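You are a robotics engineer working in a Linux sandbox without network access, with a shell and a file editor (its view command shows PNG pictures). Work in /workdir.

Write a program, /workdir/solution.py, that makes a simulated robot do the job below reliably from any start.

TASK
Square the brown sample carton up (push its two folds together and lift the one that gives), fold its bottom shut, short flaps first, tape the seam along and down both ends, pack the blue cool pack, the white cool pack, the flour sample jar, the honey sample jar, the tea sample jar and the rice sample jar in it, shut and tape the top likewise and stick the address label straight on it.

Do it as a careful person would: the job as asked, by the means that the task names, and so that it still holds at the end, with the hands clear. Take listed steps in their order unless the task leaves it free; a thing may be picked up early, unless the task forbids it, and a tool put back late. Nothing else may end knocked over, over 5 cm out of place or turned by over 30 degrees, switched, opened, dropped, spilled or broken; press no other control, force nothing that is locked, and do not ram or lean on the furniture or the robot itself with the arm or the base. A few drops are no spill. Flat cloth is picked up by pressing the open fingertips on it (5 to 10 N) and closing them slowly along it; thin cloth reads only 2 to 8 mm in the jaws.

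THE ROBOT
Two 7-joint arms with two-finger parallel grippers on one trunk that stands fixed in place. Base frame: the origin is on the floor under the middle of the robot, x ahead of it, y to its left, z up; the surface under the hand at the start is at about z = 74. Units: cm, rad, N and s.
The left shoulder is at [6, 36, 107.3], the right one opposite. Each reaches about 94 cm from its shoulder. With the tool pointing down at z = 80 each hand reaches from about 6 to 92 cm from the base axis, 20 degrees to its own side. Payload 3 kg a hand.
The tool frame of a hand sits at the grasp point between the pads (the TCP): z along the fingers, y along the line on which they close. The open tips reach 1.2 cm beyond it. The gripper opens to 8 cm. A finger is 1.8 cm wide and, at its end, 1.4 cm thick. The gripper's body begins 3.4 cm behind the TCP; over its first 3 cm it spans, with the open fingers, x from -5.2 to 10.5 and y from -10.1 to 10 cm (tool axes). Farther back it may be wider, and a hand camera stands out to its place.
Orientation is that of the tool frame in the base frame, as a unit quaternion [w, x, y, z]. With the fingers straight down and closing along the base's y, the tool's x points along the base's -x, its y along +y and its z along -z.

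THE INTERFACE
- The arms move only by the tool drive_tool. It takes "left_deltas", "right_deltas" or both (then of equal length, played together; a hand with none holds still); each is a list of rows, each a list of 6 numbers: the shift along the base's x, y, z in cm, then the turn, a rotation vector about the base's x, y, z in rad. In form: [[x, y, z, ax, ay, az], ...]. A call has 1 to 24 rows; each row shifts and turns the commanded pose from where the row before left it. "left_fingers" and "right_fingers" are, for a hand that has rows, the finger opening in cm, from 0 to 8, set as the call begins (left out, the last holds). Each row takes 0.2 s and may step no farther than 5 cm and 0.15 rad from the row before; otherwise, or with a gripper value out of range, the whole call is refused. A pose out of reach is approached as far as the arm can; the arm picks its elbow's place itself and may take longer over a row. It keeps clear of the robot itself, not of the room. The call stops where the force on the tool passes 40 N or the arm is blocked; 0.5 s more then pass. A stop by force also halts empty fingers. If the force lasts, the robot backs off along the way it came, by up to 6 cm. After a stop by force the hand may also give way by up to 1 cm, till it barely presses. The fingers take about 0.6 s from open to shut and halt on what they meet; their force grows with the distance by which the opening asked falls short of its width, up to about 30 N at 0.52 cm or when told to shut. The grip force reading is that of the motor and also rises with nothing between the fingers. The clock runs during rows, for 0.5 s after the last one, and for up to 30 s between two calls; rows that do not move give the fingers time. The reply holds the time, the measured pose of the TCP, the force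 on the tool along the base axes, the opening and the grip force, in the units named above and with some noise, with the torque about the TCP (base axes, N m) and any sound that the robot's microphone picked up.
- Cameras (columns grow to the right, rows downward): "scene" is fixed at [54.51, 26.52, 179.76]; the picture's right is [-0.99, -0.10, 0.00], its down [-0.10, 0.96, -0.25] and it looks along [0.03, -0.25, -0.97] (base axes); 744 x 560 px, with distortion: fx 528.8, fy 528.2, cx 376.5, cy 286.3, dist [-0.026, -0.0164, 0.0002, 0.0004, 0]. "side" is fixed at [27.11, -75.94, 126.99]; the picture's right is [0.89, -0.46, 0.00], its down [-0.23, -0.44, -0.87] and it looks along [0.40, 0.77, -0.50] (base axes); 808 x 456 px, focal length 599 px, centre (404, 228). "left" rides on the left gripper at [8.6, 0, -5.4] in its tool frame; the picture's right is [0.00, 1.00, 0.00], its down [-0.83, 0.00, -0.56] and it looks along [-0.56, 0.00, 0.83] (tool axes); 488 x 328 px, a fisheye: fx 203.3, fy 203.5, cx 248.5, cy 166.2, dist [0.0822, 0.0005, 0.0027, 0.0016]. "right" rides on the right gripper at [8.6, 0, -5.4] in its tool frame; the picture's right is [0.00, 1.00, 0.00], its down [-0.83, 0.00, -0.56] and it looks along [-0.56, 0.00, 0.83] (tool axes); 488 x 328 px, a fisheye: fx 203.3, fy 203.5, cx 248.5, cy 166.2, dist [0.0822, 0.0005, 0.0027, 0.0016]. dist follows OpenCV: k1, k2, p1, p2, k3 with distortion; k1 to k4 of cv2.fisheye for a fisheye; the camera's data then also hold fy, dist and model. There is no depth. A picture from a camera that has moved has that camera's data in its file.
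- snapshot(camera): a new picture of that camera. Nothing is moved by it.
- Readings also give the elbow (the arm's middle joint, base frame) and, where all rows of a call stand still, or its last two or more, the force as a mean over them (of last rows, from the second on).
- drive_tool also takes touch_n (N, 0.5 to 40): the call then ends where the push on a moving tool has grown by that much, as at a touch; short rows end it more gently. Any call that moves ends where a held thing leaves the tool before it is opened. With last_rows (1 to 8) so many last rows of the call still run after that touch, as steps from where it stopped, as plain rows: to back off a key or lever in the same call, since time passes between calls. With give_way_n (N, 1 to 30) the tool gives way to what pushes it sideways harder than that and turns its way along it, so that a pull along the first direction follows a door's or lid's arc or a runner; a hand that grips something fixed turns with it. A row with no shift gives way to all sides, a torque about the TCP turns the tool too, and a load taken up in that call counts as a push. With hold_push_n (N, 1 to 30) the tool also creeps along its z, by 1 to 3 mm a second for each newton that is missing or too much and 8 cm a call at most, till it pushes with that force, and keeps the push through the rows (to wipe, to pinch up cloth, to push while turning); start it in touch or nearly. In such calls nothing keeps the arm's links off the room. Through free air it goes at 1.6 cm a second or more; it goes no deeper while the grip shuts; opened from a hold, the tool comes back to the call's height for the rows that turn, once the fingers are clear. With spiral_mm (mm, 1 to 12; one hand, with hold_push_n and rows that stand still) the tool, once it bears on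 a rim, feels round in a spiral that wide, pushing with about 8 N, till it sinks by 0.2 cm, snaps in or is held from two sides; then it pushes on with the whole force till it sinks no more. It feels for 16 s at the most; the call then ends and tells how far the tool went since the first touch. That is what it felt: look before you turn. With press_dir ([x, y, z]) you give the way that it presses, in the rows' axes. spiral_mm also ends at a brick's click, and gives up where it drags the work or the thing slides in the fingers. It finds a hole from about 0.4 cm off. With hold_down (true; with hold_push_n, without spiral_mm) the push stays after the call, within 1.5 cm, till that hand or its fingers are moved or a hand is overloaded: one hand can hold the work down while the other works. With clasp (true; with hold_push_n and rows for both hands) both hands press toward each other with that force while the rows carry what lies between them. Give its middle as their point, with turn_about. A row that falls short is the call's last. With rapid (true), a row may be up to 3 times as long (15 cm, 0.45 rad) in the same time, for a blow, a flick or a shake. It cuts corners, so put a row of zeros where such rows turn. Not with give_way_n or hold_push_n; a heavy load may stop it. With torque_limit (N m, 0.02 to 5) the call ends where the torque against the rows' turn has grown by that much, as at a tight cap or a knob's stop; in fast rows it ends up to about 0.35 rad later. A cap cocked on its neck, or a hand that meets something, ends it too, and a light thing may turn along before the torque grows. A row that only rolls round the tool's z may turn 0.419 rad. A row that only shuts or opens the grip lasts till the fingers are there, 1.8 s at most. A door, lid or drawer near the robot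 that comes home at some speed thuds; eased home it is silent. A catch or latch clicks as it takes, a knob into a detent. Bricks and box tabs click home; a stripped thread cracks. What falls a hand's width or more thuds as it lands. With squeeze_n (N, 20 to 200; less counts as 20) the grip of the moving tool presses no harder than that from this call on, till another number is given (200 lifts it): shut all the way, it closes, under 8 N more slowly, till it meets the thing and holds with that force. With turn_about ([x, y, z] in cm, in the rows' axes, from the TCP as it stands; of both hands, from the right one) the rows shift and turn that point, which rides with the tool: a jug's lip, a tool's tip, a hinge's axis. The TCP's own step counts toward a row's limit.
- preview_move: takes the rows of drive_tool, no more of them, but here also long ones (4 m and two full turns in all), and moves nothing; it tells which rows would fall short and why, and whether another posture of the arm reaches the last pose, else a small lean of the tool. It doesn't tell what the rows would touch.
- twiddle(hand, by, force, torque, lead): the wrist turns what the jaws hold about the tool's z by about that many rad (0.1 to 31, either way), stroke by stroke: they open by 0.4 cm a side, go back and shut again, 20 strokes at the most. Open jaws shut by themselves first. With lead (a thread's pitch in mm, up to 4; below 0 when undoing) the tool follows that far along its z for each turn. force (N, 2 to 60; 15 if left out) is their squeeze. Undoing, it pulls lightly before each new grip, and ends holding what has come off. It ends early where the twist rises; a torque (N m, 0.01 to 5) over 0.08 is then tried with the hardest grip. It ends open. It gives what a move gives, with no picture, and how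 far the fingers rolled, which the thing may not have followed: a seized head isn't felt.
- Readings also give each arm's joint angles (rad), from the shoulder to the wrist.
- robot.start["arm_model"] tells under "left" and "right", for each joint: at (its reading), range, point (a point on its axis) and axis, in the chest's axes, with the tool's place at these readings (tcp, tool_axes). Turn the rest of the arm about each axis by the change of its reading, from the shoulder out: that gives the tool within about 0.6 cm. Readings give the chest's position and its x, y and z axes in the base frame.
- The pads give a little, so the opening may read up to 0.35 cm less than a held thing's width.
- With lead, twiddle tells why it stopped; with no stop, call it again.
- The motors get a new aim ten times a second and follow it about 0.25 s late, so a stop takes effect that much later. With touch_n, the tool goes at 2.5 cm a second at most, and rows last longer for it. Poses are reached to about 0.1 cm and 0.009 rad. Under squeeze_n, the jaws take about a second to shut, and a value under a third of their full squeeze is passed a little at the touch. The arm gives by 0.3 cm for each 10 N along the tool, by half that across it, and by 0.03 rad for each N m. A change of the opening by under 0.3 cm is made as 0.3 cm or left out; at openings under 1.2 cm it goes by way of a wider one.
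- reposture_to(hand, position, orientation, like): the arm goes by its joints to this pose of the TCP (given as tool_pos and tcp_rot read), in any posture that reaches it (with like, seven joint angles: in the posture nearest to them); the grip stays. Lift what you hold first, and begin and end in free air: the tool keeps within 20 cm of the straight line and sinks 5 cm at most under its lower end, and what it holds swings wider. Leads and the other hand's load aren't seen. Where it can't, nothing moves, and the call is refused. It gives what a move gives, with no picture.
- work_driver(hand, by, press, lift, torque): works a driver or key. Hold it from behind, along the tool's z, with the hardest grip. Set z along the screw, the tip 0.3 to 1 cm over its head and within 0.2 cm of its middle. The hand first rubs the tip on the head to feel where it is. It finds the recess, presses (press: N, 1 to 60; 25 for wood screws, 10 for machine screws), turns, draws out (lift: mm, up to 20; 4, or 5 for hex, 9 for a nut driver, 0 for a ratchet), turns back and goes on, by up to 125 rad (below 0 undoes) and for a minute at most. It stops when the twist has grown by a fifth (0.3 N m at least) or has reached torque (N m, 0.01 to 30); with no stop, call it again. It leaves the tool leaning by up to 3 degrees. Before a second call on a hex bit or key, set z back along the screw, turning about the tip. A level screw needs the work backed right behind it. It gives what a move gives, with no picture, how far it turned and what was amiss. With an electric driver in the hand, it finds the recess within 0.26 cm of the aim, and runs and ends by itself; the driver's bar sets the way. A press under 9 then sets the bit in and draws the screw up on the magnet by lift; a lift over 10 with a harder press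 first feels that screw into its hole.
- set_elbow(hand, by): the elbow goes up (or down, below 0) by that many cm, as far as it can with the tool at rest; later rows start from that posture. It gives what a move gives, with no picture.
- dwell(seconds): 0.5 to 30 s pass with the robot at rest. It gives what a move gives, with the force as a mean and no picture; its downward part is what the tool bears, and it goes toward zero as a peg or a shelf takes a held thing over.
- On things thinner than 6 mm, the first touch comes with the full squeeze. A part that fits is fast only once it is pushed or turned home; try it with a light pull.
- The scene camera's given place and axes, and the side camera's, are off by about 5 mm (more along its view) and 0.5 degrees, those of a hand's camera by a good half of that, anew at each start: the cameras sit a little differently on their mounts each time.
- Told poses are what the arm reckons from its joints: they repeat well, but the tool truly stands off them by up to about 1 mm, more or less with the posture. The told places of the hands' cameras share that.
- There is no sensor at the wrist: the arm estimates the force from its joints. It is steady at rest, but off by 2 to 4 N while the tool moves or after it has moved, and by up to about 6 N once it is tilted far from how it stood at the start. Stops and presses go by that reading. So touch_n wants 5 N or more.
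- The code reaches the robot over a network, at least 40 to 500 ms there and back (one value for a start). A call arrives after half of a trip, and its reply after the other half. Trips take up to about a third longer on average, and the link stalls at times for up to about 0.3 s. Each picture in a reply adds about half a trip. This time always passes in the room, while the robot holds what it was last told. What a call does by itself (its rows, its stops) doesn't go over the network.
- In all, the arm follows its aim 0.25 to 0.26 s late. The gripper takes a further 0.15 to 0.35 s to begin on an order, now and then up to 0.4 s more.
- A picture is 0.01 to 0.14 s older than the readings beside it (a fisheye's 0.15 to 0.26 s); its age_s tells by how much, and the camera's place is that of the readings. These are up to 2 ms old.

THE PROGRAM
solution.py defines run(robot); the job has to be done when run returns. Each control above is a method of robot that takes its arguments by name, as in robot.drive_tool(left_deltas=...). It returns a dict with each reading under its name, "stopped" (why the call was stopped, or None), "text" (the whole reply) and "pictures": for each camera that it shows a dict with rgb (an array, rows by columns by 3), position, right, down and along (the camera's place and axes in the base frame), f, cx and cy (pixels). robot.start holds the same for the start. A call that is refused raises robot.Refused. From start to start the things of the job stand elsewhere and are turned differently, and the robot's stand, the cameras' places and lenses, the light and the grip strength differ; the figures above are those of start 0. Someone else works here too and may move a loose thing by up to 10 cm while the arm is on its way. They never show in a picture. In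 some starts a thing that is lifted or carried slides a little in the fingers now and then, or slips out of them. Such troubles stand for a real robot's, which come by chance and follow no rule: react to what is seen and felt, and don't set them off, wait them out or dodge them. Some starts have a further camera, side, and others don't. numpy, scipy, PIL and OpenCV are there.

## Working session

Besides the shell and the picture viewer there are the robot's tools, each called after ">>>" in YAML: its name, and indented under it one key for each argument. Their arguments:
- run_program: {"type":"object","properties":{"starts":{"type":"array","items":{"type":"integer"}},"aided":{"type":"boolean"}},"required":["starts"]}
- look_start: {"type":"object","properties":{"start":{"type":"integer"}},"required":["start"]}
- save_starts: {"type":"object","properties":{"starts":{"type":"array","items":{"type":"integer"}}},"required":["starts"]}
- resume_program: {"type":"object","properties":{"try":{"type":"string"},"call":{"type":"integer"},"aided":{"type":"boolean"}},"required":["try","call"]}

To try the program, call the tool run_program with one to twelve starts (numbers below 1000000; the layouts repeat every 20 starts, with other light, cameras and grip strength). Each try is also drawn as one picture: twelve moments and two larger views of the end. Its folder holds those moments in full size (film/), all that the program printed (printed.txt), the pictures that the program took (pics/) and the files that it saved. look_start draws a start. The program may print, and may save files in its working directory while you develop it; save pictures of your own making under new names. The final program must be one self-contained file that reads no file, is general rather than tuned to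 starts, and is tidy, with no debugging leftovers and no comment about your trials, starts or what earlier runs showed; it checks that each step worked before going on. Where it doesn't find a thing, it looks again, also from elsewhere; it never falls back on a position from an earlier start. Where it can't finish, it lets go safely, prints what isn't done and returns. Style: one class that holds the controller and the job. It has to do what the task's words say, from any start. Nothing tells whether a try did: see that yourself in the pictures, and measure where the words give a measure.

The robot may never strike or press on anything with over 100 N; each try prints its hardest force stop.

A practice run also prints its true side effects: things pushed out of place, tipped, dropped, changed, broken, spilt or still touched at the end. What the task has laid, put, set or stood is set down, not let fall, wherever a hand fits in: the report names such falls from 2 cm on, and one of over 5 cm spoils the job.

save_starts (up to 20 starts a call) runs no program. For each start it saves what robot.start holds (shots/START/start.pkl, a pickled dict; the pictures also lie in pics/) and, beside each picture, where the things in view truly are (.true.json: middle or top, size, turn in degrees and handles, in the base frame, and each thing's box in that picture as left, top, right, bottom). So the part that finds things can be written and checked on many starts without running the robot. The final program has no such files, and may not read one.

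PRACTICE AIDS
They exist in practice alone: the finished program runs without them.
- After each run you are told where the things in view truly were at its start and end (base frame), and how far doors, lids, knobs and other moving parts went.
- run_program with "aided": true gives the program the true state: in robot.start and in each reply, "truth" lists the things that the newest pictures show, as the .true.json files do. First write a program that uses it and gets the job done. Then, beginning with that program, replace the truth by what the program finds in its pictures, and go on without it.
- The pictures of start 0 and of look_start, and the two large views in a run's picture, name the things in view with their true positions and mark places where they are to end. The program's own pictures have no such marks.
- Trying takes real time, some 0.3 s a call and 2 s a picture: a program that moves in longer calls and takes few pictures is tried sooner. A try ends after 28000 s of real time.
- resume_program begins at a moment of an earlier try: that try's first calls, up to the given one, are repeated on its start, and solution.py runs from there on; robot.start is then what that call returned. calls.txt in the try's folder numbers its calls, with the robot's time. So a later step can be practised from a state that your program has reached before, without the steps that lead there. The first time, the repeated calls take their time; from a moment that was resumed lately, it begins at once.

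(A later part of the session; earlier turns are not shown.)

View /workdir/v/m0.png

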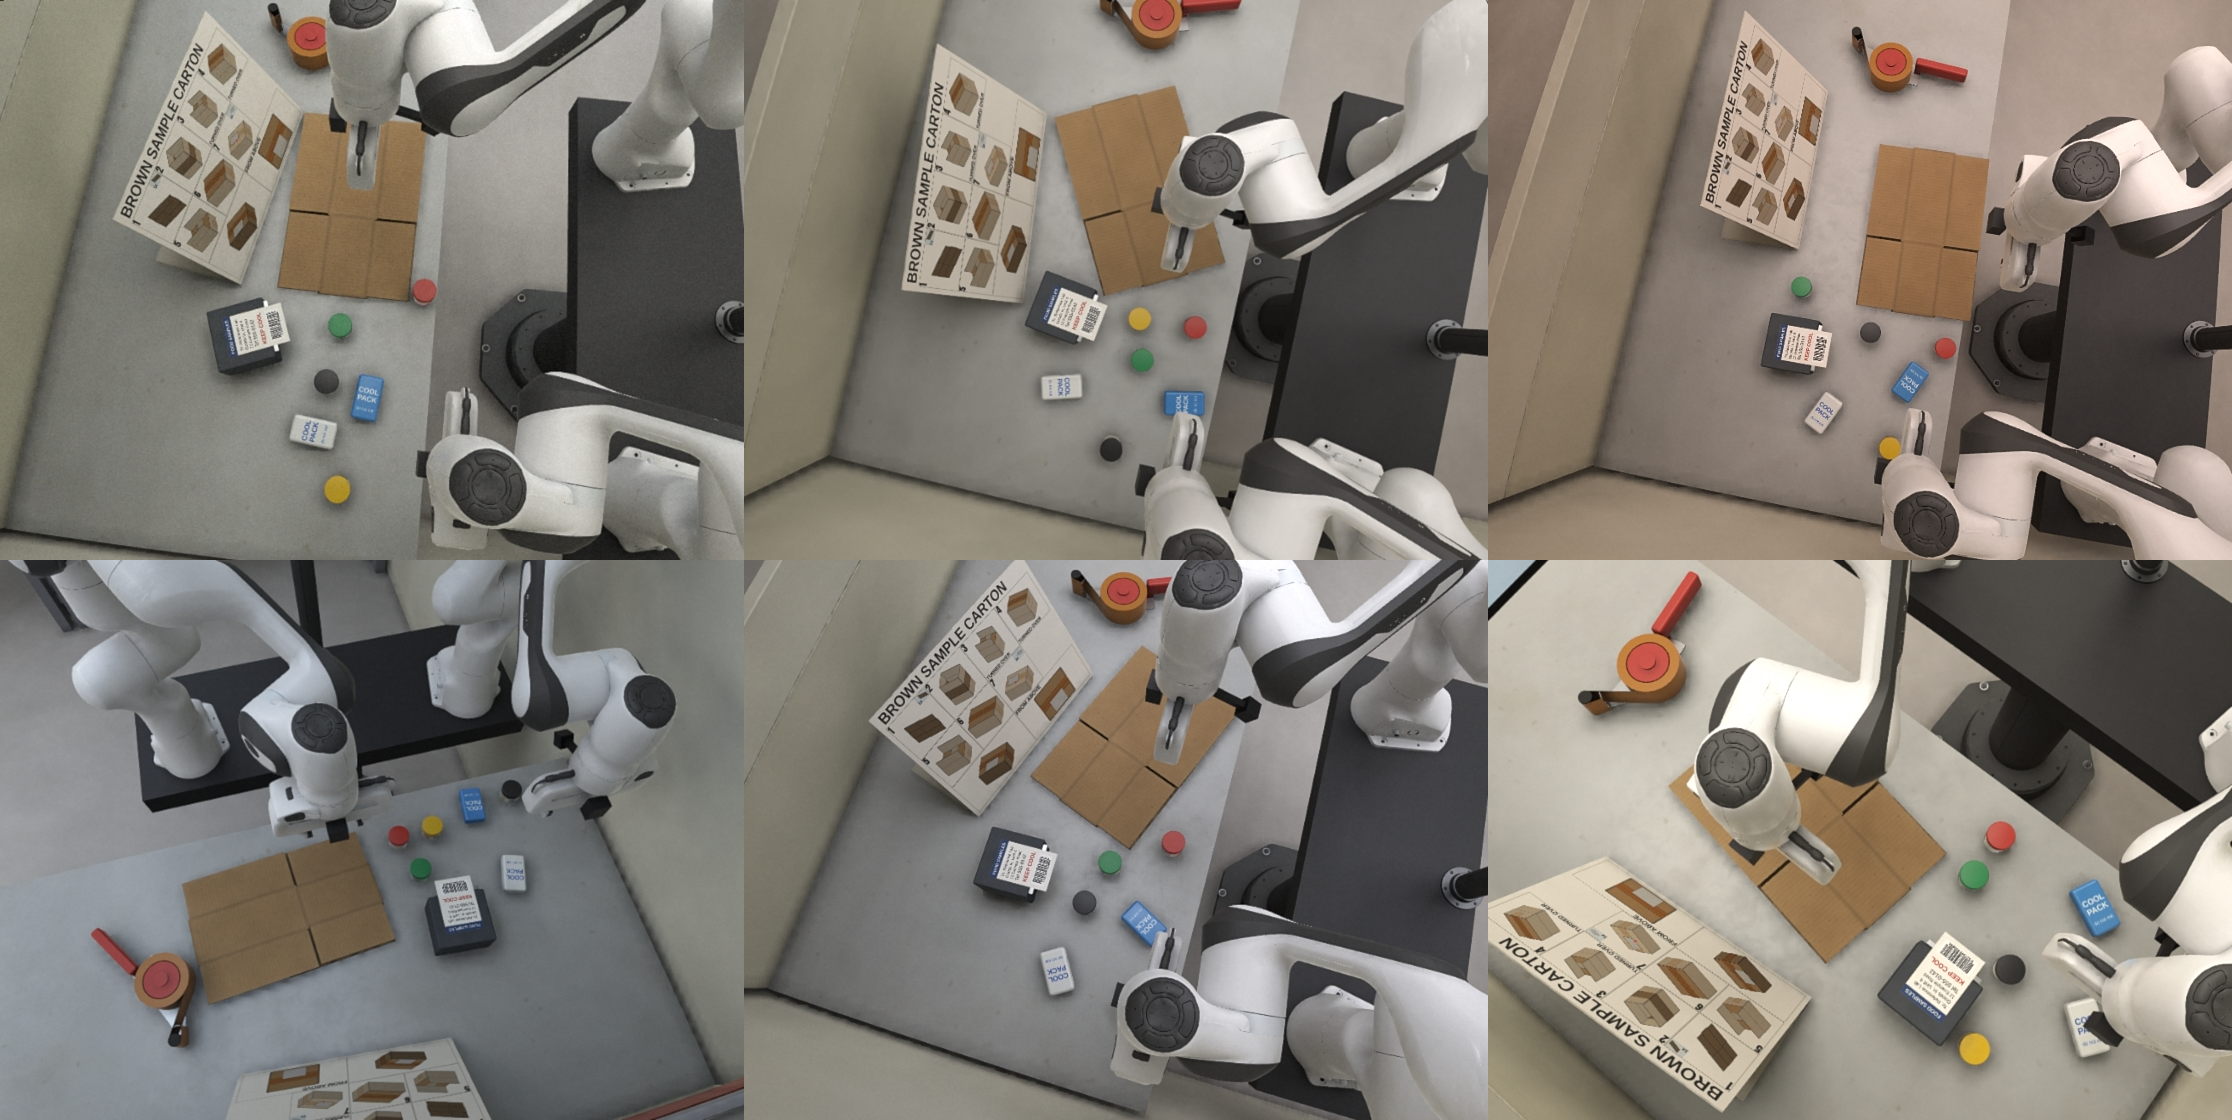

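```bash
cd /workdir; python3 -c "
import json,pickle
names=set()
for i in range(20):
    th={}
    for c in ['scene','right','left','side']:
        try: d=json.load(open(f'/workdir/shots/{i}/pics/000_{c}.true.json'))
        except: continue
        for t in d['things']: th[t['name']]=t
    names|=set(th)
    print(i, [ (n[:12],t.get('centre',t.get('top')),t['yaw']) for n,t in th.items() if n in('brown sample carton','leaflet','label feeder') or 'tape' in n and 'moves' not in t])
    for n,t in th.items():
        if 'tape' in n or 'gun' in n: print('      ',t)
print(names)
"
```

```text
0 [('brown sample', [64.1, -9.6, 74.2], -91.0)]
1 [('brown sample', [51.8, -9.5, 74.2], -62.0)]
2 [('brown sample', [52.5, -5.7, 74.2], -88.0)]
3 [('brown sample', [51.5, -12.4, 74.2], -85.0), ('label feeder', [64.1, 14.0, 77.7], -95.0)]
4 [('brown sample', [60.2, -4.5, 74.2], -111.0)]
5 [('brown sample', [62.2, -9.3, 74.2], -99.0)]
6 [('brown sample', [43.0, -12.3, 74.2], -84.0), ('label feeder', [58.9, 14.6, 77.7], -92.0), ('leaflet', [77.1, -18.9, 87.3], -98.0)]
7 [('brown sample', [64.0, -8.5, 74.2], -90.0), ('label feeder', [79.6, 16.5, 77.7], -90.0)]
8 [('brown sample', [56.0, -2.4, 74.2], -74.0)]
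9 [('brown sample', [59.0, -8.5, 74.2], -90.0)]
10 []
11 [('brown sample', [54.0, -6.9, 74.2], -89.0), ('label feeder', [66.1, 20.5, 77.7], -88.0)]
12 [('brown sample', [59.0, -8.5, 74.2], -90.0), ('label feeder', [74.6, 16.5, 77.7], -90.0)]
13 [('brown sample', [52.1, -3.8, 74.2], -106.0)]
14 [('brown sample', [57.4, -4.8, 74.2], -75.0)]
15 [('brown sample', [59.0, -7.8, 74.2], -66.0), ('label feeder', [76.1, 21.3, 77.7], -68.0)]
16 [('brown sample', [50.7, -3.0, 74.2], -90.0)]
17 [('brown sample', [57.7, -13.2, 74.2], -87.0)]
18 [('brown sample', [54.0, 1.5, 74.2], -90.0)]
19 [('brown sample', [49.0, -8.5, 74.2], -90.0), ('label feeder', [64.6, 16.5, 77.7], -90.0), ('leaflet', [87.9, -19.0, 87.3], -90.0)]
{'tea sample jar', 'brown sample carton left wall', 'brown sample carton front top flap', 'address label', 'brown sample carton left top flap', 'white cool pack', 'brown sample carton right bottom flap', 'brown sample carton left bottom flap', 'honey sample jar', 'leaflet', 'label feeder', 'rice sample jar', 'blue cool pack', 'brown sample carton', 'brown sample carton right top flap', 'brown sample carton back bottom flap', 'flour sample jar', 'brown sample carton back top flap', 'brown sample carton right wall', 'brown sample carton front bottom flap', 'brown sample carton inside', 'brown sample carton back wall'}
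```

View /workdir/v/m6.png

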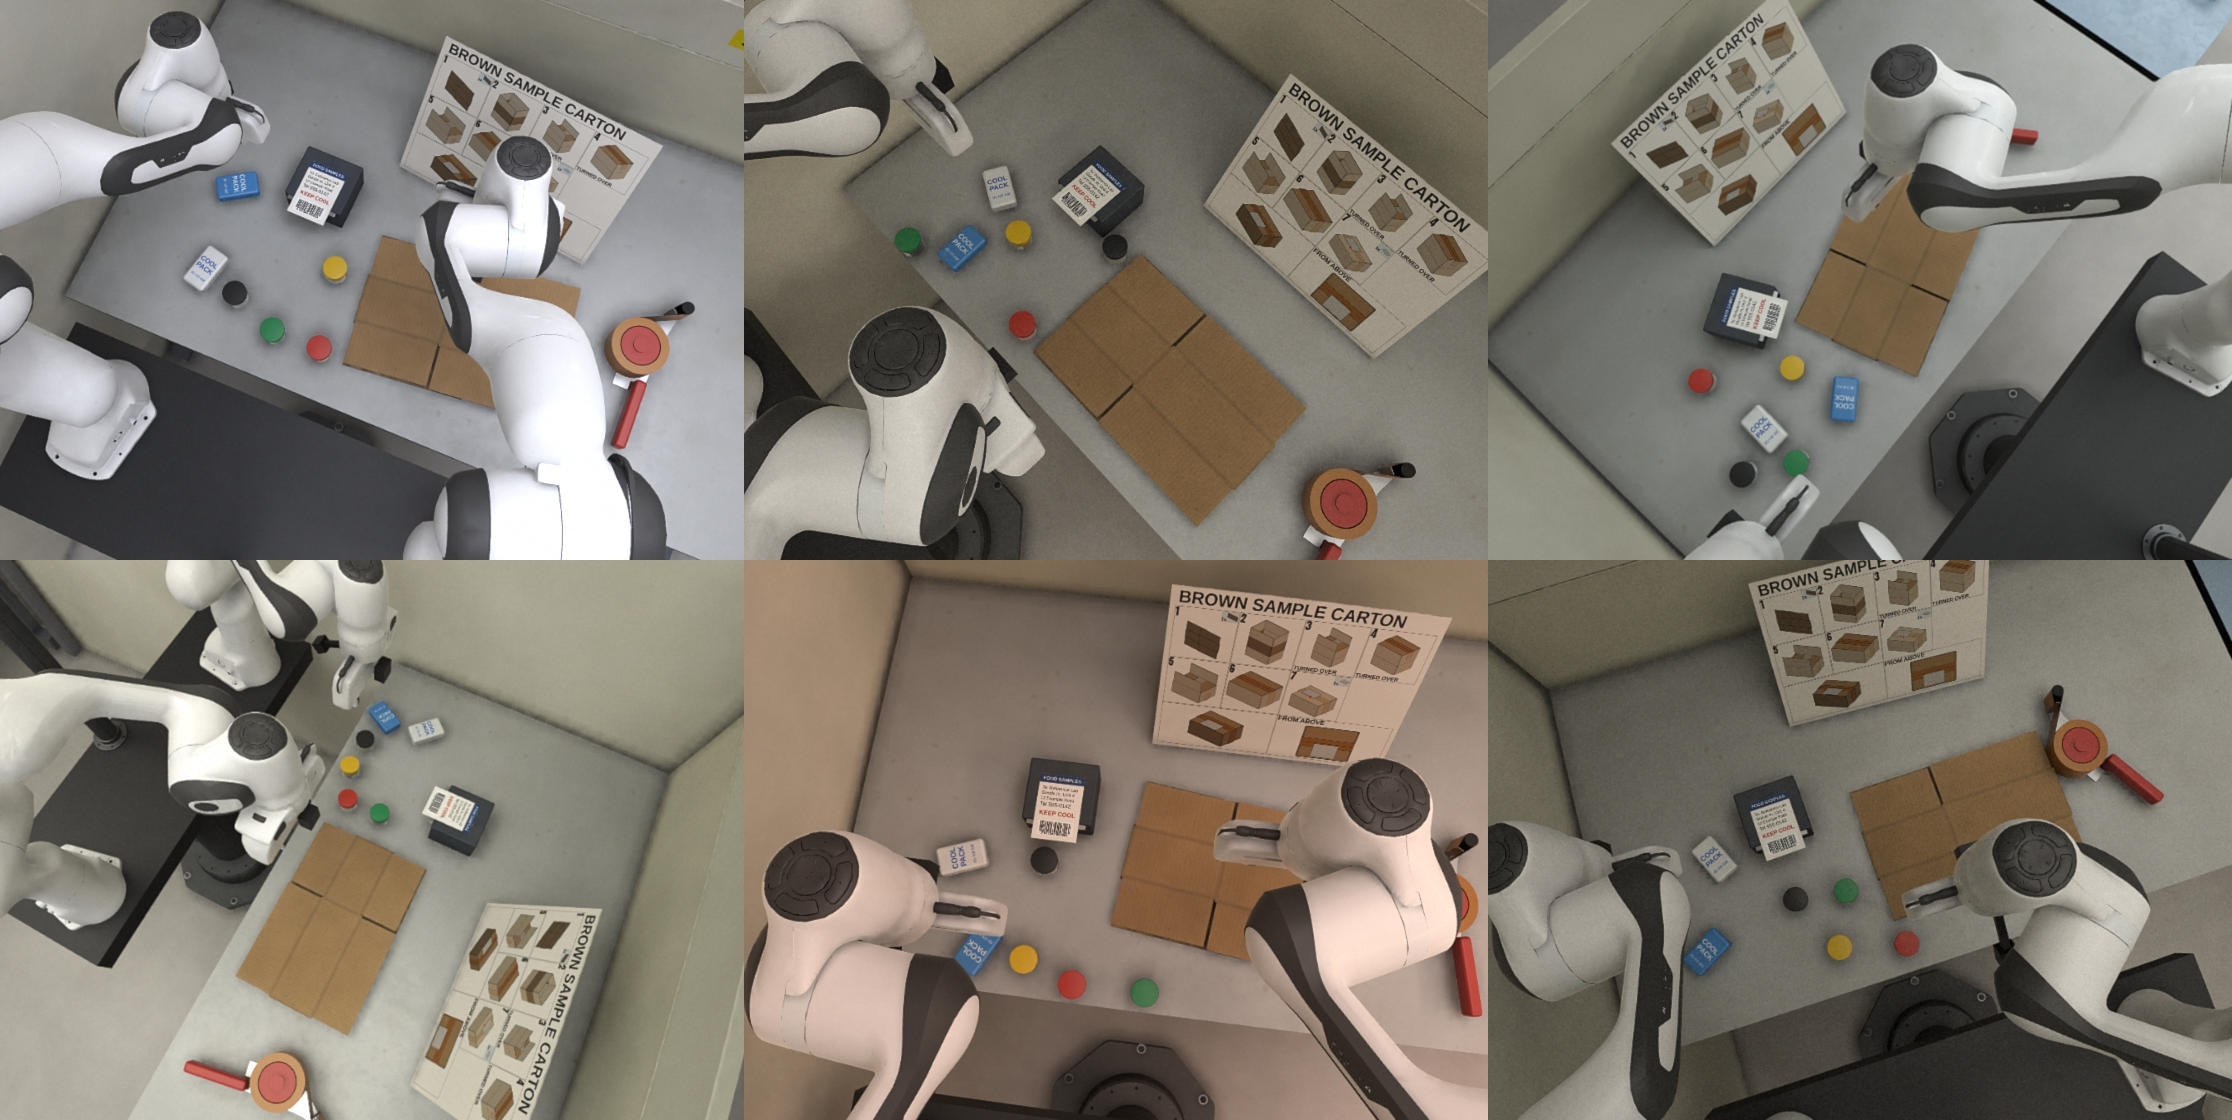

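```bash
cd /workdir; python3 -c "
from PIL import Image
W=Image.new('RGB',(500*4,376*2))
for k,i in enumerate(range(12,20)):
    im=Image.open(f'shots/{i}/pics/000_scene.png')
    W.paste(im.resize((500,376),Image.LANCZOS),((k%4)*500,(k//4)*376))
W.save('v/m12.png')
im=Image.open('shots/10/pics/000_scene.png').crop((400,15,720,215)).resize((1440,900),Image.LANCZOS); im.save('v/leaf.png')
W=Image.new('RGB',(404*5,228*4))
for i in range(20):
    im=Image.open(f'shots/{i}/pics/000_side.png')
    W.paste(im.resize((404,228),Image.LANCZOS),((i%5)*404,(i//5)*228))
W.save('v/sides.png')
"
```

```text
(no output)
```

View /workdir/v/m12.png

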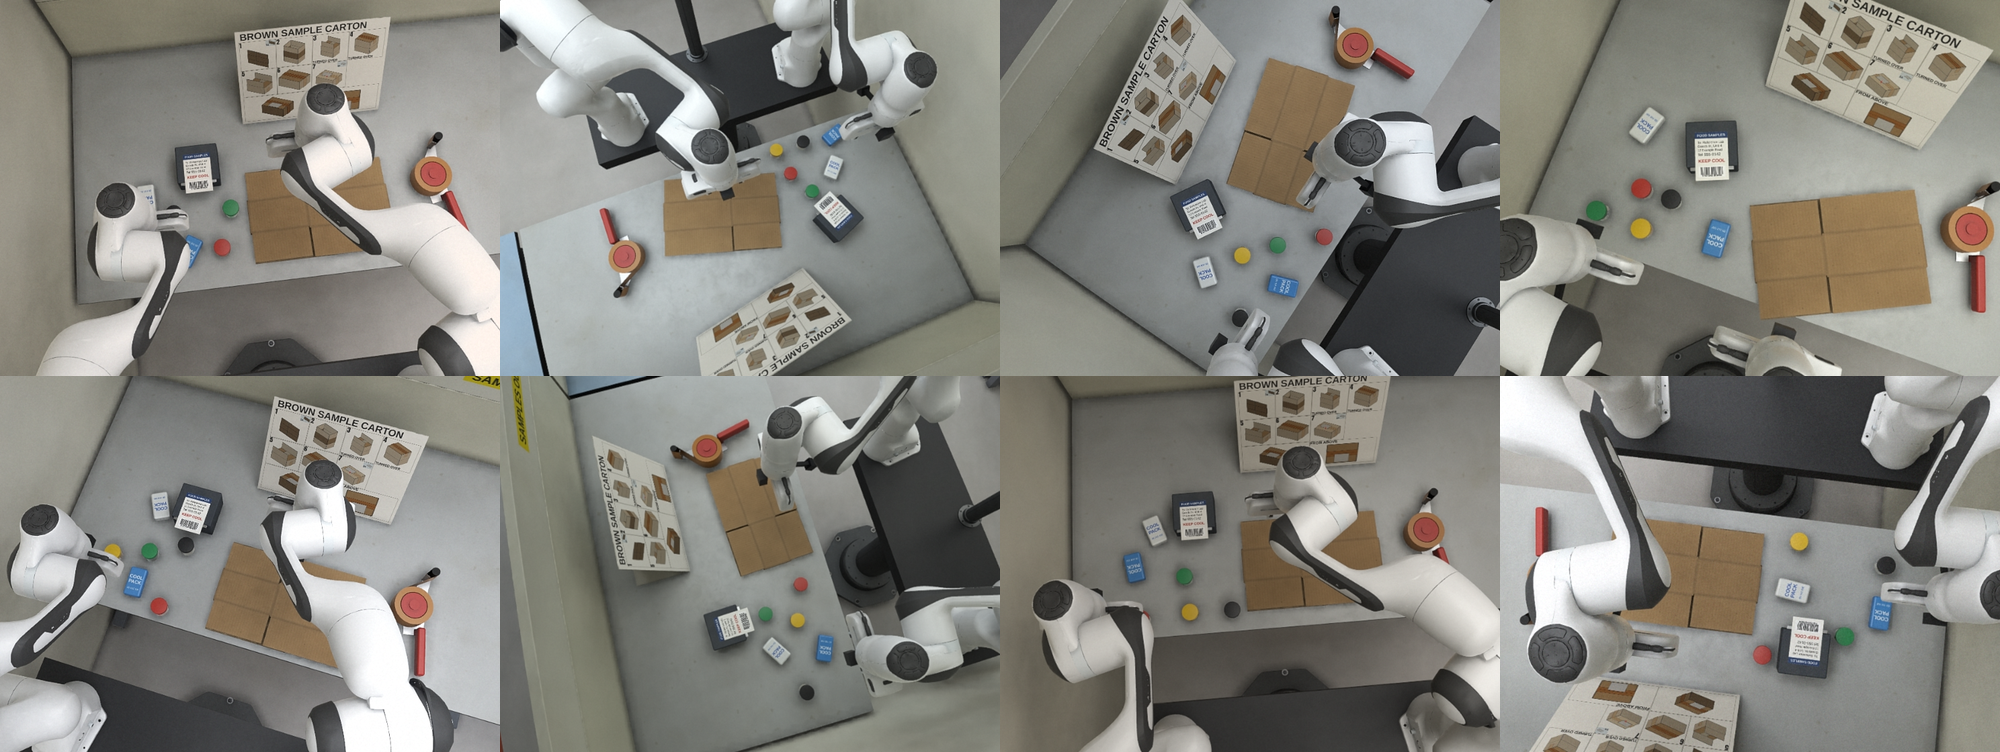

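View /workdir/v/leaf.png

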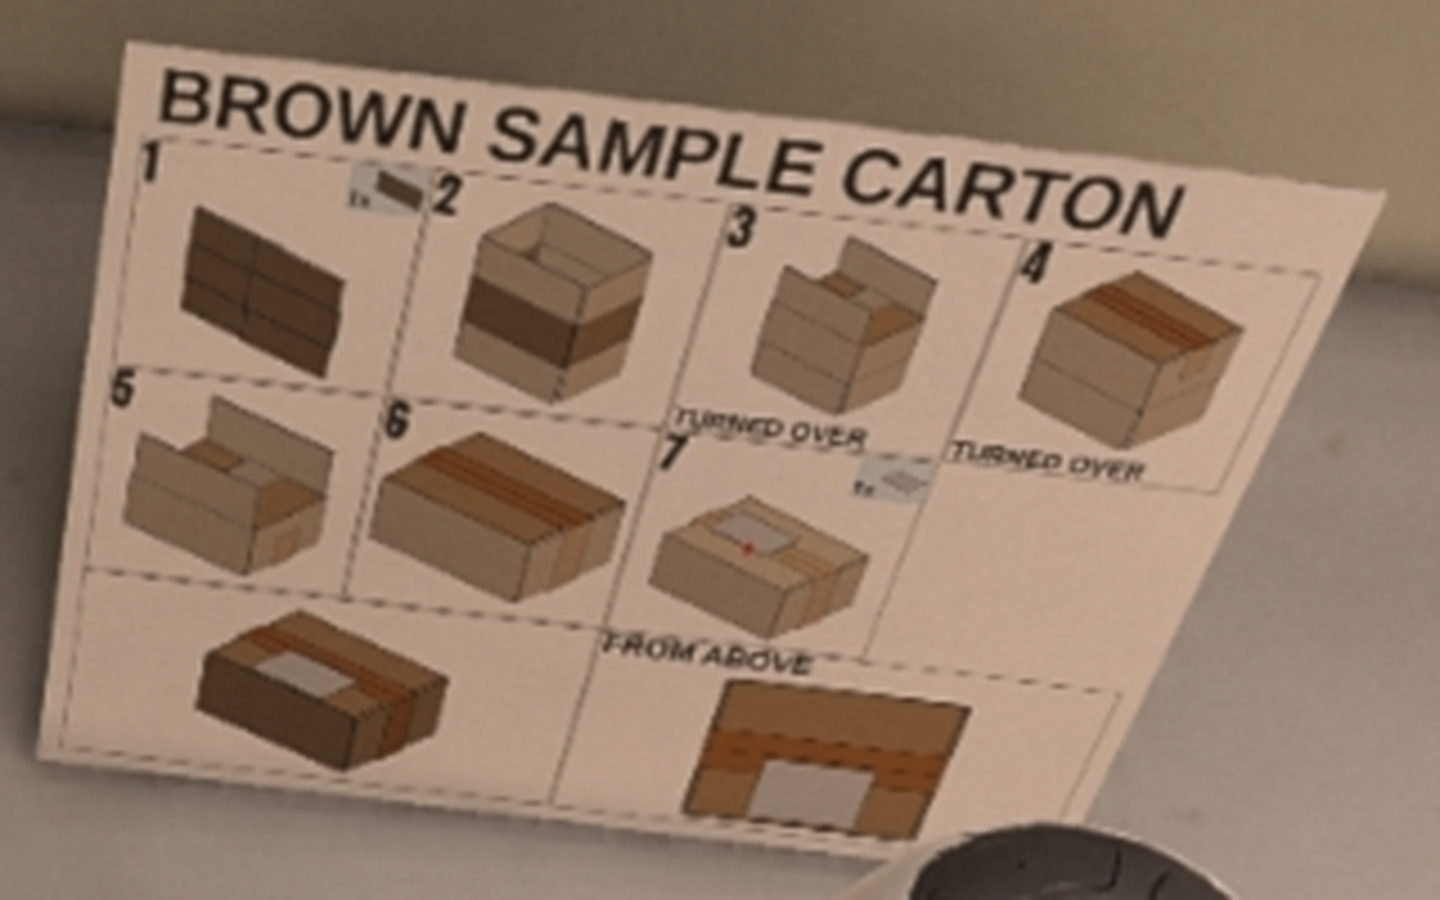

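View /workdir/v/sides.png

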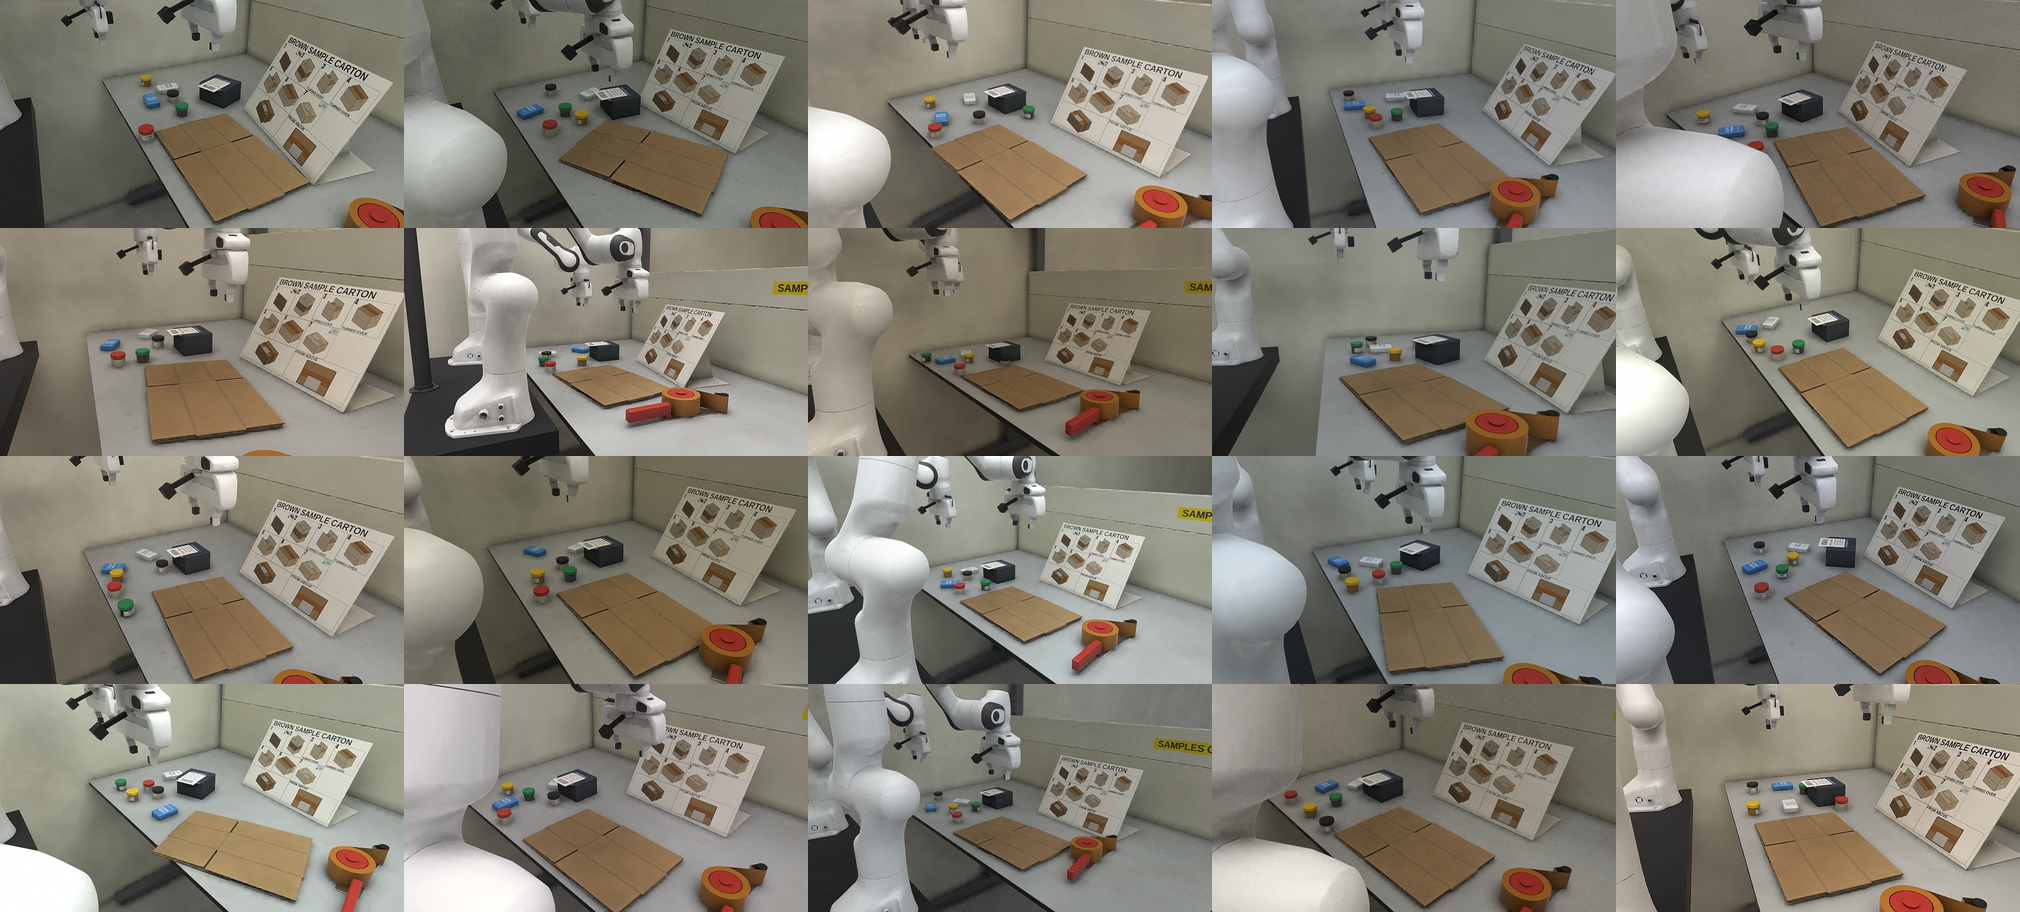

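```bash
mkdir -p /workdir/dev && cd /workdir/dev && cat > lib0.py <<'EOF'
import numpy as np, cv2, time, pickle
from scipy.spatial.transform import Rotation as Rot
np.set_printoptions(precision=2, suppress=True, linewidth=170)
V = lambda *a: np.array(a, float)
def unit(v):
    v = np.asarray(v, float); return v / np.linalg.norm(v)
def rot(axis, deg):
    return Rot.from_rotvec(unit(axis) * np.radians(deg)).as_matrix()
X, Y, Z = np.eye(3)
DOWN = np.diag([-1., 1, -1])
def frame(z, x):
    z = unit(z); x = unit(x - z * np.dot(x, z)); return np.column_stack([x, np.cross(z, x), z])
def frame_zy(z, y):
    z = unit(z); y = unit(y - z * np.dot(y, z)); return np.column_stack([np.cross(y, z), y, z])
class Dev:
    def __init__(s, robot):
        s.r = robot; s.last = robot.start; s.n = 0; s.saved = 0
    def pos(s, h): return np.array(s.last[h + '_tool_pos'], float)
    def ori(s, h):
        w, x, y, z = s.last[h + '_tcp_rot']; return Rot.from_quat([x, y, z, w]).as_matrix()
    def force(s, h): return np.array(s.last[h + '_force'], float)
    def width(s, h): return s.last[h + '_gripper_width']
    def call(s, name, **kw):
        t = time.time()
        r = getattr(s.r, name)(**kw); s.n += 1
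        if 'left_tool_pos' in r: s.last = r
        s.dt = time.time() - t
        return r
    def show(s, tag='', hands=('left', 'right')):
        r = s.last
        out = f"[{s.n}] t={r['t']} {tag} stop={r['stopped']} ({s.dt:.1f}s)"
        for h in hands:
            out += f"\n     {h[0].upper()} p={s.pos(h)} F={s.force(h)} T={np.array(r[h+'_wrist_torque'])} w={s.width(h)} g={r[h+'_gripper_force']} q={np.array(r[h+'_joint angles'])}"
        for line in r['text'].split('\n'):
            if not line.startswith(('t:', 'left_', 'right_', 'chest')): out += '\n     | ' + line[:300]
        print(out)
    def truth(s, r=None, keys=('',)):
        r = r or s.last
        for t in r.get('truth', []) or []:
            if any(k in t['name'] for k in keys):
                n = t['name'].replace('brown sample carton', 'C')
                if 'moves' in t: print('     T', n, 'now', t['now'], 'c', t['centre'], 'piv', t['pivot'], 'ax', t['axis'])
                else: print('     T', n, {k: v for k, v in t.items() if k not in ('name', 'box')})
    def path(s, paths, step=4.0, turn=0.13, fingers=None, tag='', quiet=False, **kw):
        """paths: {hand: [(p, R), ...]} way points with equal counts"""
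        hands = list(paths); cur = {h: (s.pos(h), s.ori(h)) for h in hands}
        rows = {h: [] for h in hands}
        for i in range(len(paths[hands[0]])):
            d = {}
            for h in hands:
                p, R = paths[h][i]
                p = cur[h][0] if p is None else np.asarray(p, float); R = cur[h][1] if R is None else R
                d[h] = (p - cur[h][0], Rot.from_matrix(R @ cur[h][1].T).as_rotvec()); cur[h] = (p, R)
            n = max(1, *[int(np.ceil(max(np.linalg.norm(a) / step, np.linalg.norm(b) / turn) - 1e-6)) for a, b in d.values()])
            for h in hands: rows[h] += [list(map(float, np.r_[d[h][0] / n, d[h][1] / n]))] * n
        N = len(rows[hands[0]])
        for k in range(0, N, 24):
            a = {h + '_deltas': rows[h][k:k + 24] for h in hands}
            for h, w in (fingers or {}).items(): a[h + '_fingers'] = float(w)
            r = s.call('drive_tool', **a, **kw)
            if r['stopped']: break
        if not quiet: s.show(tag, hands)
        return r
    def go(s, h, p=None, R=None, w=None, **kw):
        return s.path({h: [(p, R)]}, fingers=None if w is None else {h: w}, **kw)
    def by(s, h, d, **kw): return s.go(h, s.pos(h) + np.asarray(d, float), **kw)
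    def grip(s, h, w, rows=4, tag='grip', **kw):
        r = s.call('drive_tool', **{h + '_deltas': [[0] * 6] * rows, h + '_fingers': float(w)}, **kw); s.show(tag, [h]); return r
    def snap(s, cam, name=None):
        r = s.call('snapshot', camera=cam); p = r['pictures'][cam]
        s.saved += 1
        pickle.dump({'pic': p, 'read': {k: v for k, v in s.last.items() if k != 'pictures'}, 'truth': r.get('truth')}, open(f'{name or s.saved}_{cam}.pkl', 'wb'))
        s.lastsnap = r
        return p
    def look(s, h, eye, at, up=None, **kw):
        """put the hand camera at eye, looking at a point; up = direction of the picture's top"""
        al = unit(np.asarray(at, float) - eye)
        dn = -np.asarray(up if up is not None else -X, float); dn = unit(dn - al * (dn @ al)); rt = np.cross(dn, al)
        C = np.column_stack([V(0, 1, 0), unit(V(-.83, 0, -.56)), unit(V(-.56, 0, .83))])
        R = np.column_stack([rt, dn, al]) @ C.T
        R = Rot.from_matrix(R).as_matrix()
        return s.go(h, np.asarray(eye, float) - R @ V(8.6, 0, -5.4), R, **kw)
EOF
cat > cam.py <<'EOF'
import numpy as np, cv2, pickle, json
def project(c, P):
    P = np.asarray(P, float); d = P - np.asarray(c['position'])
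    x, y, z = d @ np.asarray(c['right']), d @ np.asarray(c['down']), d @ np.asarray(c['along'])
    k = c.get('dist'); fy = c.get('fy', c['f'])
    if c.get('model') == 'fisheye':
        r = np.hypot(x, y) + 1e-9; t = np.arctan2(r, z); t2 = t * t
        td = t * (1 + t2 * (k[0] + t2 * (k[1] + t2 * (k[2] + t2 * k[3])))); u, v = td * x / r, td * y / r
    else:
        u, v = x / z, y / z
        if k is not None:
            r2 = u * u + v * v; g = 1 + r2 * (k[0] + r2 * (k[1] + r2 * k[4]))
            u, v = u * g + 2 * k[2] * u * v + k[3] * (r2 + 2 * u * u), v * g + k[2] * (r2 + 2 * v * v) + 2 * k[3] * u * v
    return np.stack([c['f'] * u + c['cx'], fy * v + c['cy']], -1)
def ray(c, uv):
    uv = np.asarray(uv, float); k = c.get('dist')
    u, v = (uv[..., 0] - c['cx']) / c['f'], (uv[..., 1] - c['cy']) / c.get('fy', c['f'])
    if c.get('model') == 'fisheye':
        td = np.hypot(u, v) + 1e-9; t = td.copy()
        for _ in range(20):
            t2 = t * t; t = td / (1 + t2 * (k[0] + t2 * (k[1] + t2 * (k[2] + t2 * k[3]))))
        x, y, z = np.sin(t) * u / td, np.sin(t) * v / td, np.cos(t)
    else:
        x, y = u, v
        if k is not None:
            for _ in range(10):
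                r2 = x * x + y * y; g = 1 + r2 * (k[0] + r2 * (k[1] + r2 * k[4]))
                x, y = (u - 2 * k[2] * x * y - k[3] * (r2 + 2 * x * x)) / g, (v - k[2] * (r2 + 2 * y * y) - 2 * k[3] * x * y) / g
        z = np.ones_like(x)
    d = x[..., None] * np.asarray(c['right']) + y[..., None] * np.asarray(c['down']) + z[..., None] * np.asarray(c['along'])
    return d / np.linalg.norm(d, axis=-1, keepdims=True)
def on_z(c, uv, z):
    d = ray(c, uv); p = np.asarray(c['position']); return p + d * ((z - p[2]) / d[..., 2])[..., None]
def ortho(c, o, ex, ey, nx, ny, res):
    """picture of the plane o + i*res*ex + j*res*ey"""
    i, j = np.meshgrid(np.arange(nx) * res, np.arange(ny) * res)
    P = np.asarray(o, float) + i[..., None] * np.asarray(ex, float) + j[..., None] * np.asarray(ey, float)
    uv = project(c, P).astype(np.float32)
    return cv2.remap(c['rgb'], uv[..., 0], uv[..., 1], cv2.INTER_CUBIC)
def triang(obs):
    A = np.zeros((3, 3)); b = np.zeros(3)
    for c, uv in obs:
        d = ray(c, np.array(uv, float)); M = np.eye(3) - np.outer(d, d); A += M; b += M @ np.asarray(c['position'])
    return np.linalg.solve(A, b)
def loadpic(path):
    if path.endswith('.pkl'): return pickle.load(open(path, 'rb'))['pic']
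    c = json.load(open(path.replace('.png', '.json'))); c['rgb'] = cv2.imread(path)[..., ::-1].copy(); return c
def save(path, rgb): cv2.imwrite(path, np.ascontiguousarray(rgb[..., ::-1]))
EOF
cat > mk.sh <<'EOF'
#!/bin/bash
cat /workdir/dev/lib0.py /workdir/dev/cam.py /workdir/dev/$1 > /workdir/solution.py; python3 -m py_compile /workdir/solution.py
EOF
chmod +x mk.sh
python3 -c "
from cam import *
c=loadpic('../shots/2/pics/000_scene.png')
for n,uv,z in [('roll',(403,62),79.5),('handle end',(478,75),78),('handle start',(430,66),78),('roller',(369,34),79.5)]: print(n,on_z(c,uv,z))
"

```

```text
roll [ 68.35488511 -54.4756685   79.5       ]
handle end [ 49.4309018  -55.42887015  78.        ]
handle start [ 61.61657443 -55.65432114  78.        ]
roller [ 78.06737004 -60.6426097   79.5       ]
```

```bash
cd /workdir/dev && cat > e1.py <<'EOF'
def run(robot):
    s = Dev(robot)
    print([m for m in dir(robot) if not m.startswith('_')])
    s.truth(robot.start, ['tape','gun'])
    r = s.go('right', V(55,-45,105))
    print(r.keys(), list(r['pictures'])); print(r['text'])
    s.look('right', V(64,-55,100), V(66,-55,74), tag='top'); s.snap('right','g1'); s.truth(s.lastsnap, ['tape','gun'])
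    s.look('right', V(70,-57,93), V(73,-57,74), tag='top near'); s.snap('right','g2')
    s.look('right', V(70,-57,100), V(73,-57,74), tag='up')
    s.look('right', V(72,-42,92), V(73,-57,76), up=Y, tag='from left'); s.snap('right','g3')
    s.look('right', V(70,-57,102), V(73,-57,74), tag='up')
    s.look('right', V(70,-72,90), V(73,-58,76), up=-Y, tag='from right'); s.snap('right','g4')
    s.look('right', V(70,-57,102), V(73,-57,74), tag='up')
    s.look('right', V(52,-55,94), V(58,-55,76), tag='handle'); s.snap('right','g5')
    s.snap('scene','g6'); s.snap('side','g7')
EOF
./mk.sh e1.py
```

```text
(no output)
```

>>> run_program:
  starts: [2]
  aided: true

```text
start 2: the program ran to its end; ended at 28 s after 16 calls; force stops 0; side effects: none; picture: runs/002_start2/film.png
truly, at the start (base frame, cm): brown sample carton middle [52.5, -5.7, 74.2], turned -88.0 degrees; blue cool pack middle [50.2, 21.9, 75.2], turned -26.0 degrees; brown sample carton inside top [48.0, -5.8, 82.8], turned -88.0 degrees; white cool pack middle [68.3, 32.2, 75.2], turned 154.0 degrees; flour sample jar middle [43.7, 13.0, 76.0], turned -93.0 degrees; honey sample jar middle [52.3, 36.8, 76.0], turned -82.0 degrees; tea sample jar middle [78.6, 5.1, 76.0], turned -75.0 degrees; rice sample jar middle [61.1, 12.6, 76.0], turned 64.0 degrees; address label middle [75.0, 18.3, 81.5], turned -89.0 degrees; brown sample carton left bottom flap middle [43.3, -2.5, 74.9], turned to 0.0 degrees (shut 90.0, open 0.0); brown sample carton front bottom flap middle [43.1, -6.0, 74.2], turned to 0.0 degrees (shut 90.0, open 0.0); brown sample carton left wall middle [52.3, -2.1, 74.9], turned to 2.0 degrees (shut 90.0, open 0.0); brown sample carton back bottom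 flap middle [43.7, -23.0, 75.2], turned to 0.0 degrees (shut 90.0, open 0.0); brown sample carton back wall middle [53.1, -22.6, 75.2], turned to 178.0 degrees (shut 90.0, open 0.0); brown sample carton left top flap middle [61.3, -1.8, 74.9], turned to 0.0 degrees (shut 90.0, open 0.0); brown sample carton right bottom flap middle [44.2, -26.5, 74.5], turned to -0.0 degrees (shut 90.0, open 0.0)
truly, at the end (base frame, cm): brown sample carton middle [52.5, -5.7, 74.2], turned -88.0 degrees; blue cool pack middle [50.2, 21.9, 75.2], turned -26.0 degrees; brown sample carton inside top [48.0, -5.8, 82.8], turned -88.0 degrees; white cool pack middle [68.3, 32.2, 75.2], turned 154.0 degrees; flour sample jar middle [43.7, 13.0, 76.0], turned -93.0 degrees; honey sample jar middle [52.3, 36.8, 76.0], turned -82.0 degrees; tea sample jar middle [78.6, 5.1, 76.0], turned -75.0 degrees; rice sample jar middle [61.1, 12.6, 76.0], turned 64.0 degrees; address label middle [75.0, 18.3, 81.5], turned -89.0 degrees; red tape gun middle [64.2, -54.4, 76.9], turned -5.0 degrees; brown sample carton right wall middle [53.2, -26.2, 74.5], turned to 2.0 degrees (shut 90.0, open 0.0); brown sample carton right top flap middle [62.2, -25.8, 74.5], turned to -0.0 degrees (shut 90.0, open 0.0); brown sample carton right bottom flap middle [44.2, -26.5, 74.5], turned to -0.0 degrees (shut 90.0, open 0.0); brown sample carton back wall middle [53.1, -22.6, 75.2], turned to 178.0 degrees (shut 90.0, open 0.0); brown sample carton back top flap middle [62.4, -22.3, 75.2], turned to 0.0 degrees (shut 90.0, open 0.0); brown sample carton back bottom flap middle [43.7, -23.0, 75.2], turned to 0.0 degrees (shut 90.0, open 0.0)
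truly, parts that move: brown sample carton left bottom flap turns from 90 (shut) to 0 (open) degrees: 0 at the start, 0 to 0 on the way, 0 at the end; brown sample carton front bottom flap turns from 90 (shut) to 0 (open) degrees: 0 at the start, 0 to 0 on the way, 0 at the end; brown sample carton left wall turns from 90 (shut) to 0 (open) degrees: 2 at the start, 2 to 2 on the way, 2 at the end; brown sample carton back bottom flap turns from 90 (shut) to 0 (open) degrees: 0 at the start, 0 to 0 on the way, 0 at the end; brown sample carton back wall turns from 90 (shut) to 0 (open) degrees: 178 at the start, 178 to 178 on the way, 178 at the end; brown sample carton left top flap turns from 90 (shut) to 0 (open) degrees: 0 at the start, 0 to 0 on the way, 0 at the end; brown sample carton right bottom flap turns from 90 (shut) to 0 (open) degrees: -0 at the start, -0 to -0 on the way, -0 at the end; brown sample carton right wall turns from 90 (shut) to 0 (open) degrees: 2 at the start, 2 to 2 on the way, 2 at the end
.4] T=[-0.15  0.25  0.15] w=8.0 g=0.1 q=[-0.02  0.89 -0.38  1.15  0.13  1.64 -0.36]
     | right joints allow a turn about the tool's z of: [2.618, -3.491]
     T red tape gun {'centre': [64.2, -54.4, 76.9], 'size': [30.7, 12.5, 5.8], 'yaw': -5.0, 'tilt': 0, 'foot_top_z': [74.0, 79.8], 'handles': [[54.8, -55.4, 76.9]]}
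[4] t=8.0 top near stop=None (1.4s)
     R p=[ 74.17 -56.57  85.62] F=[ 2.1 -0.2  0.9] T=[-0.12  0.31  0.3 ] w=8.0 g=0.0 q=[-0.18  1.32 -0.3   0.46  0.16  1.81 -0.31]
     | right hand out of reach, approached as far as the arm can: row 3 (row 3: the arm is stretched; short by 1.8 cm and 0.017 rad)
     | right joints allow a turn about the tool's z of: [2.443, -3.316]
[6] t=9.3 up stop=None (1.0s)
     R p=[ 74.12 -56.57  85.97] F=[2.5 1.3 0.8] T=[-0.31  0.25  0.22] w=8.0 g=0.0 q=[-0.18  1.32 -0.3   0.46  0.15  1.82 -0.31]
     | right hand out of reach, approached as far as the arm can: row 1 (row 1: the arm is stretched; short by 2.5 cm and 0.017 rad)
     | right joints allow a turn about the tool's z of: [2.443, -3.316]
[7] t=12.7 from left stop=None (2.8s)
     R p=[ 72.31 -51.41  88.18] F=[0.8 0.2 1.8] T=[0.1  0.07 0.1 ] w=8.0 g=0.0 q=[ 0.24  0.65 -0.5   1.77  0.23  0.7   1.26]
     | right joints allow a turn about the tool's z of: [1.222, -5.411]
[9] t=16.4 up stop=None (3.6s)
     R p=[ 74.58 -56.19  92.42] F=[ 1.2 -0.1  1. ] T=[0.   0.03 0.14] w=8.0 g=0.1 q=[-0.21  1.19 -0.17  0.52  0.08  1.84 -0.09]
     | right hand out of reach, approached as far as the arm can: row 13 (row 13: the arm is stretched; short by 0.6 cm and 0.105 rad)
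     | right joints allow a turn about the tool's z of: [2.269, -3.665]
[10] t=20.3 from right stop=None (2.5s)
     R p=[ 70.84 -62.66  86.24] F=[ 1.9 -0.3 -1.3] T=[0.1  0.32 0.23] w=8.0 g=0.1 q=[-0.7   0.7   0.31  1.69  0.09  0.68 -2.12]
     | right joints allow a turn about the tool's z of: [4.538, -2.094]
[12] t=24.1 up stop=None (3.0s)
     R p=[ 74.47 -57.46  92.61] F=[2.1 0.7 0.6] T=[-0.14  0.22  0.15] w=8.0 g=0.1 q=[-0.22  1.24 -0.15  0.41 -0.01  1.89 -0.45]
     | right hand out of reach, approached as far as the arm can: row 14 (row 14: the arm is stretched; short by 0.7 cm and 0.122 rad)
     | right joints allow a turn about the tool's z of: [2.618, -3.142]
[13] t=26.6 handle stop=None (1.8s)
     R p=[ 58.75 -54.97  86.55] F=[3.1 0.6 1.5] T=[-0.06  0.38  0.17] w=8.0 g=0.1 q=[-0.14  0.46 -0.2   1.97  0.    0.97 -0.33]
     | right joints allow a turn about the tool's z of: [2.967, -3.491]
```

```bash
cd /workdir; ls -R tries 2>/dev/null | head -60; ls
```

```text
__pycache__
dev
pics
runs
shots
solution.py
start0
v
```

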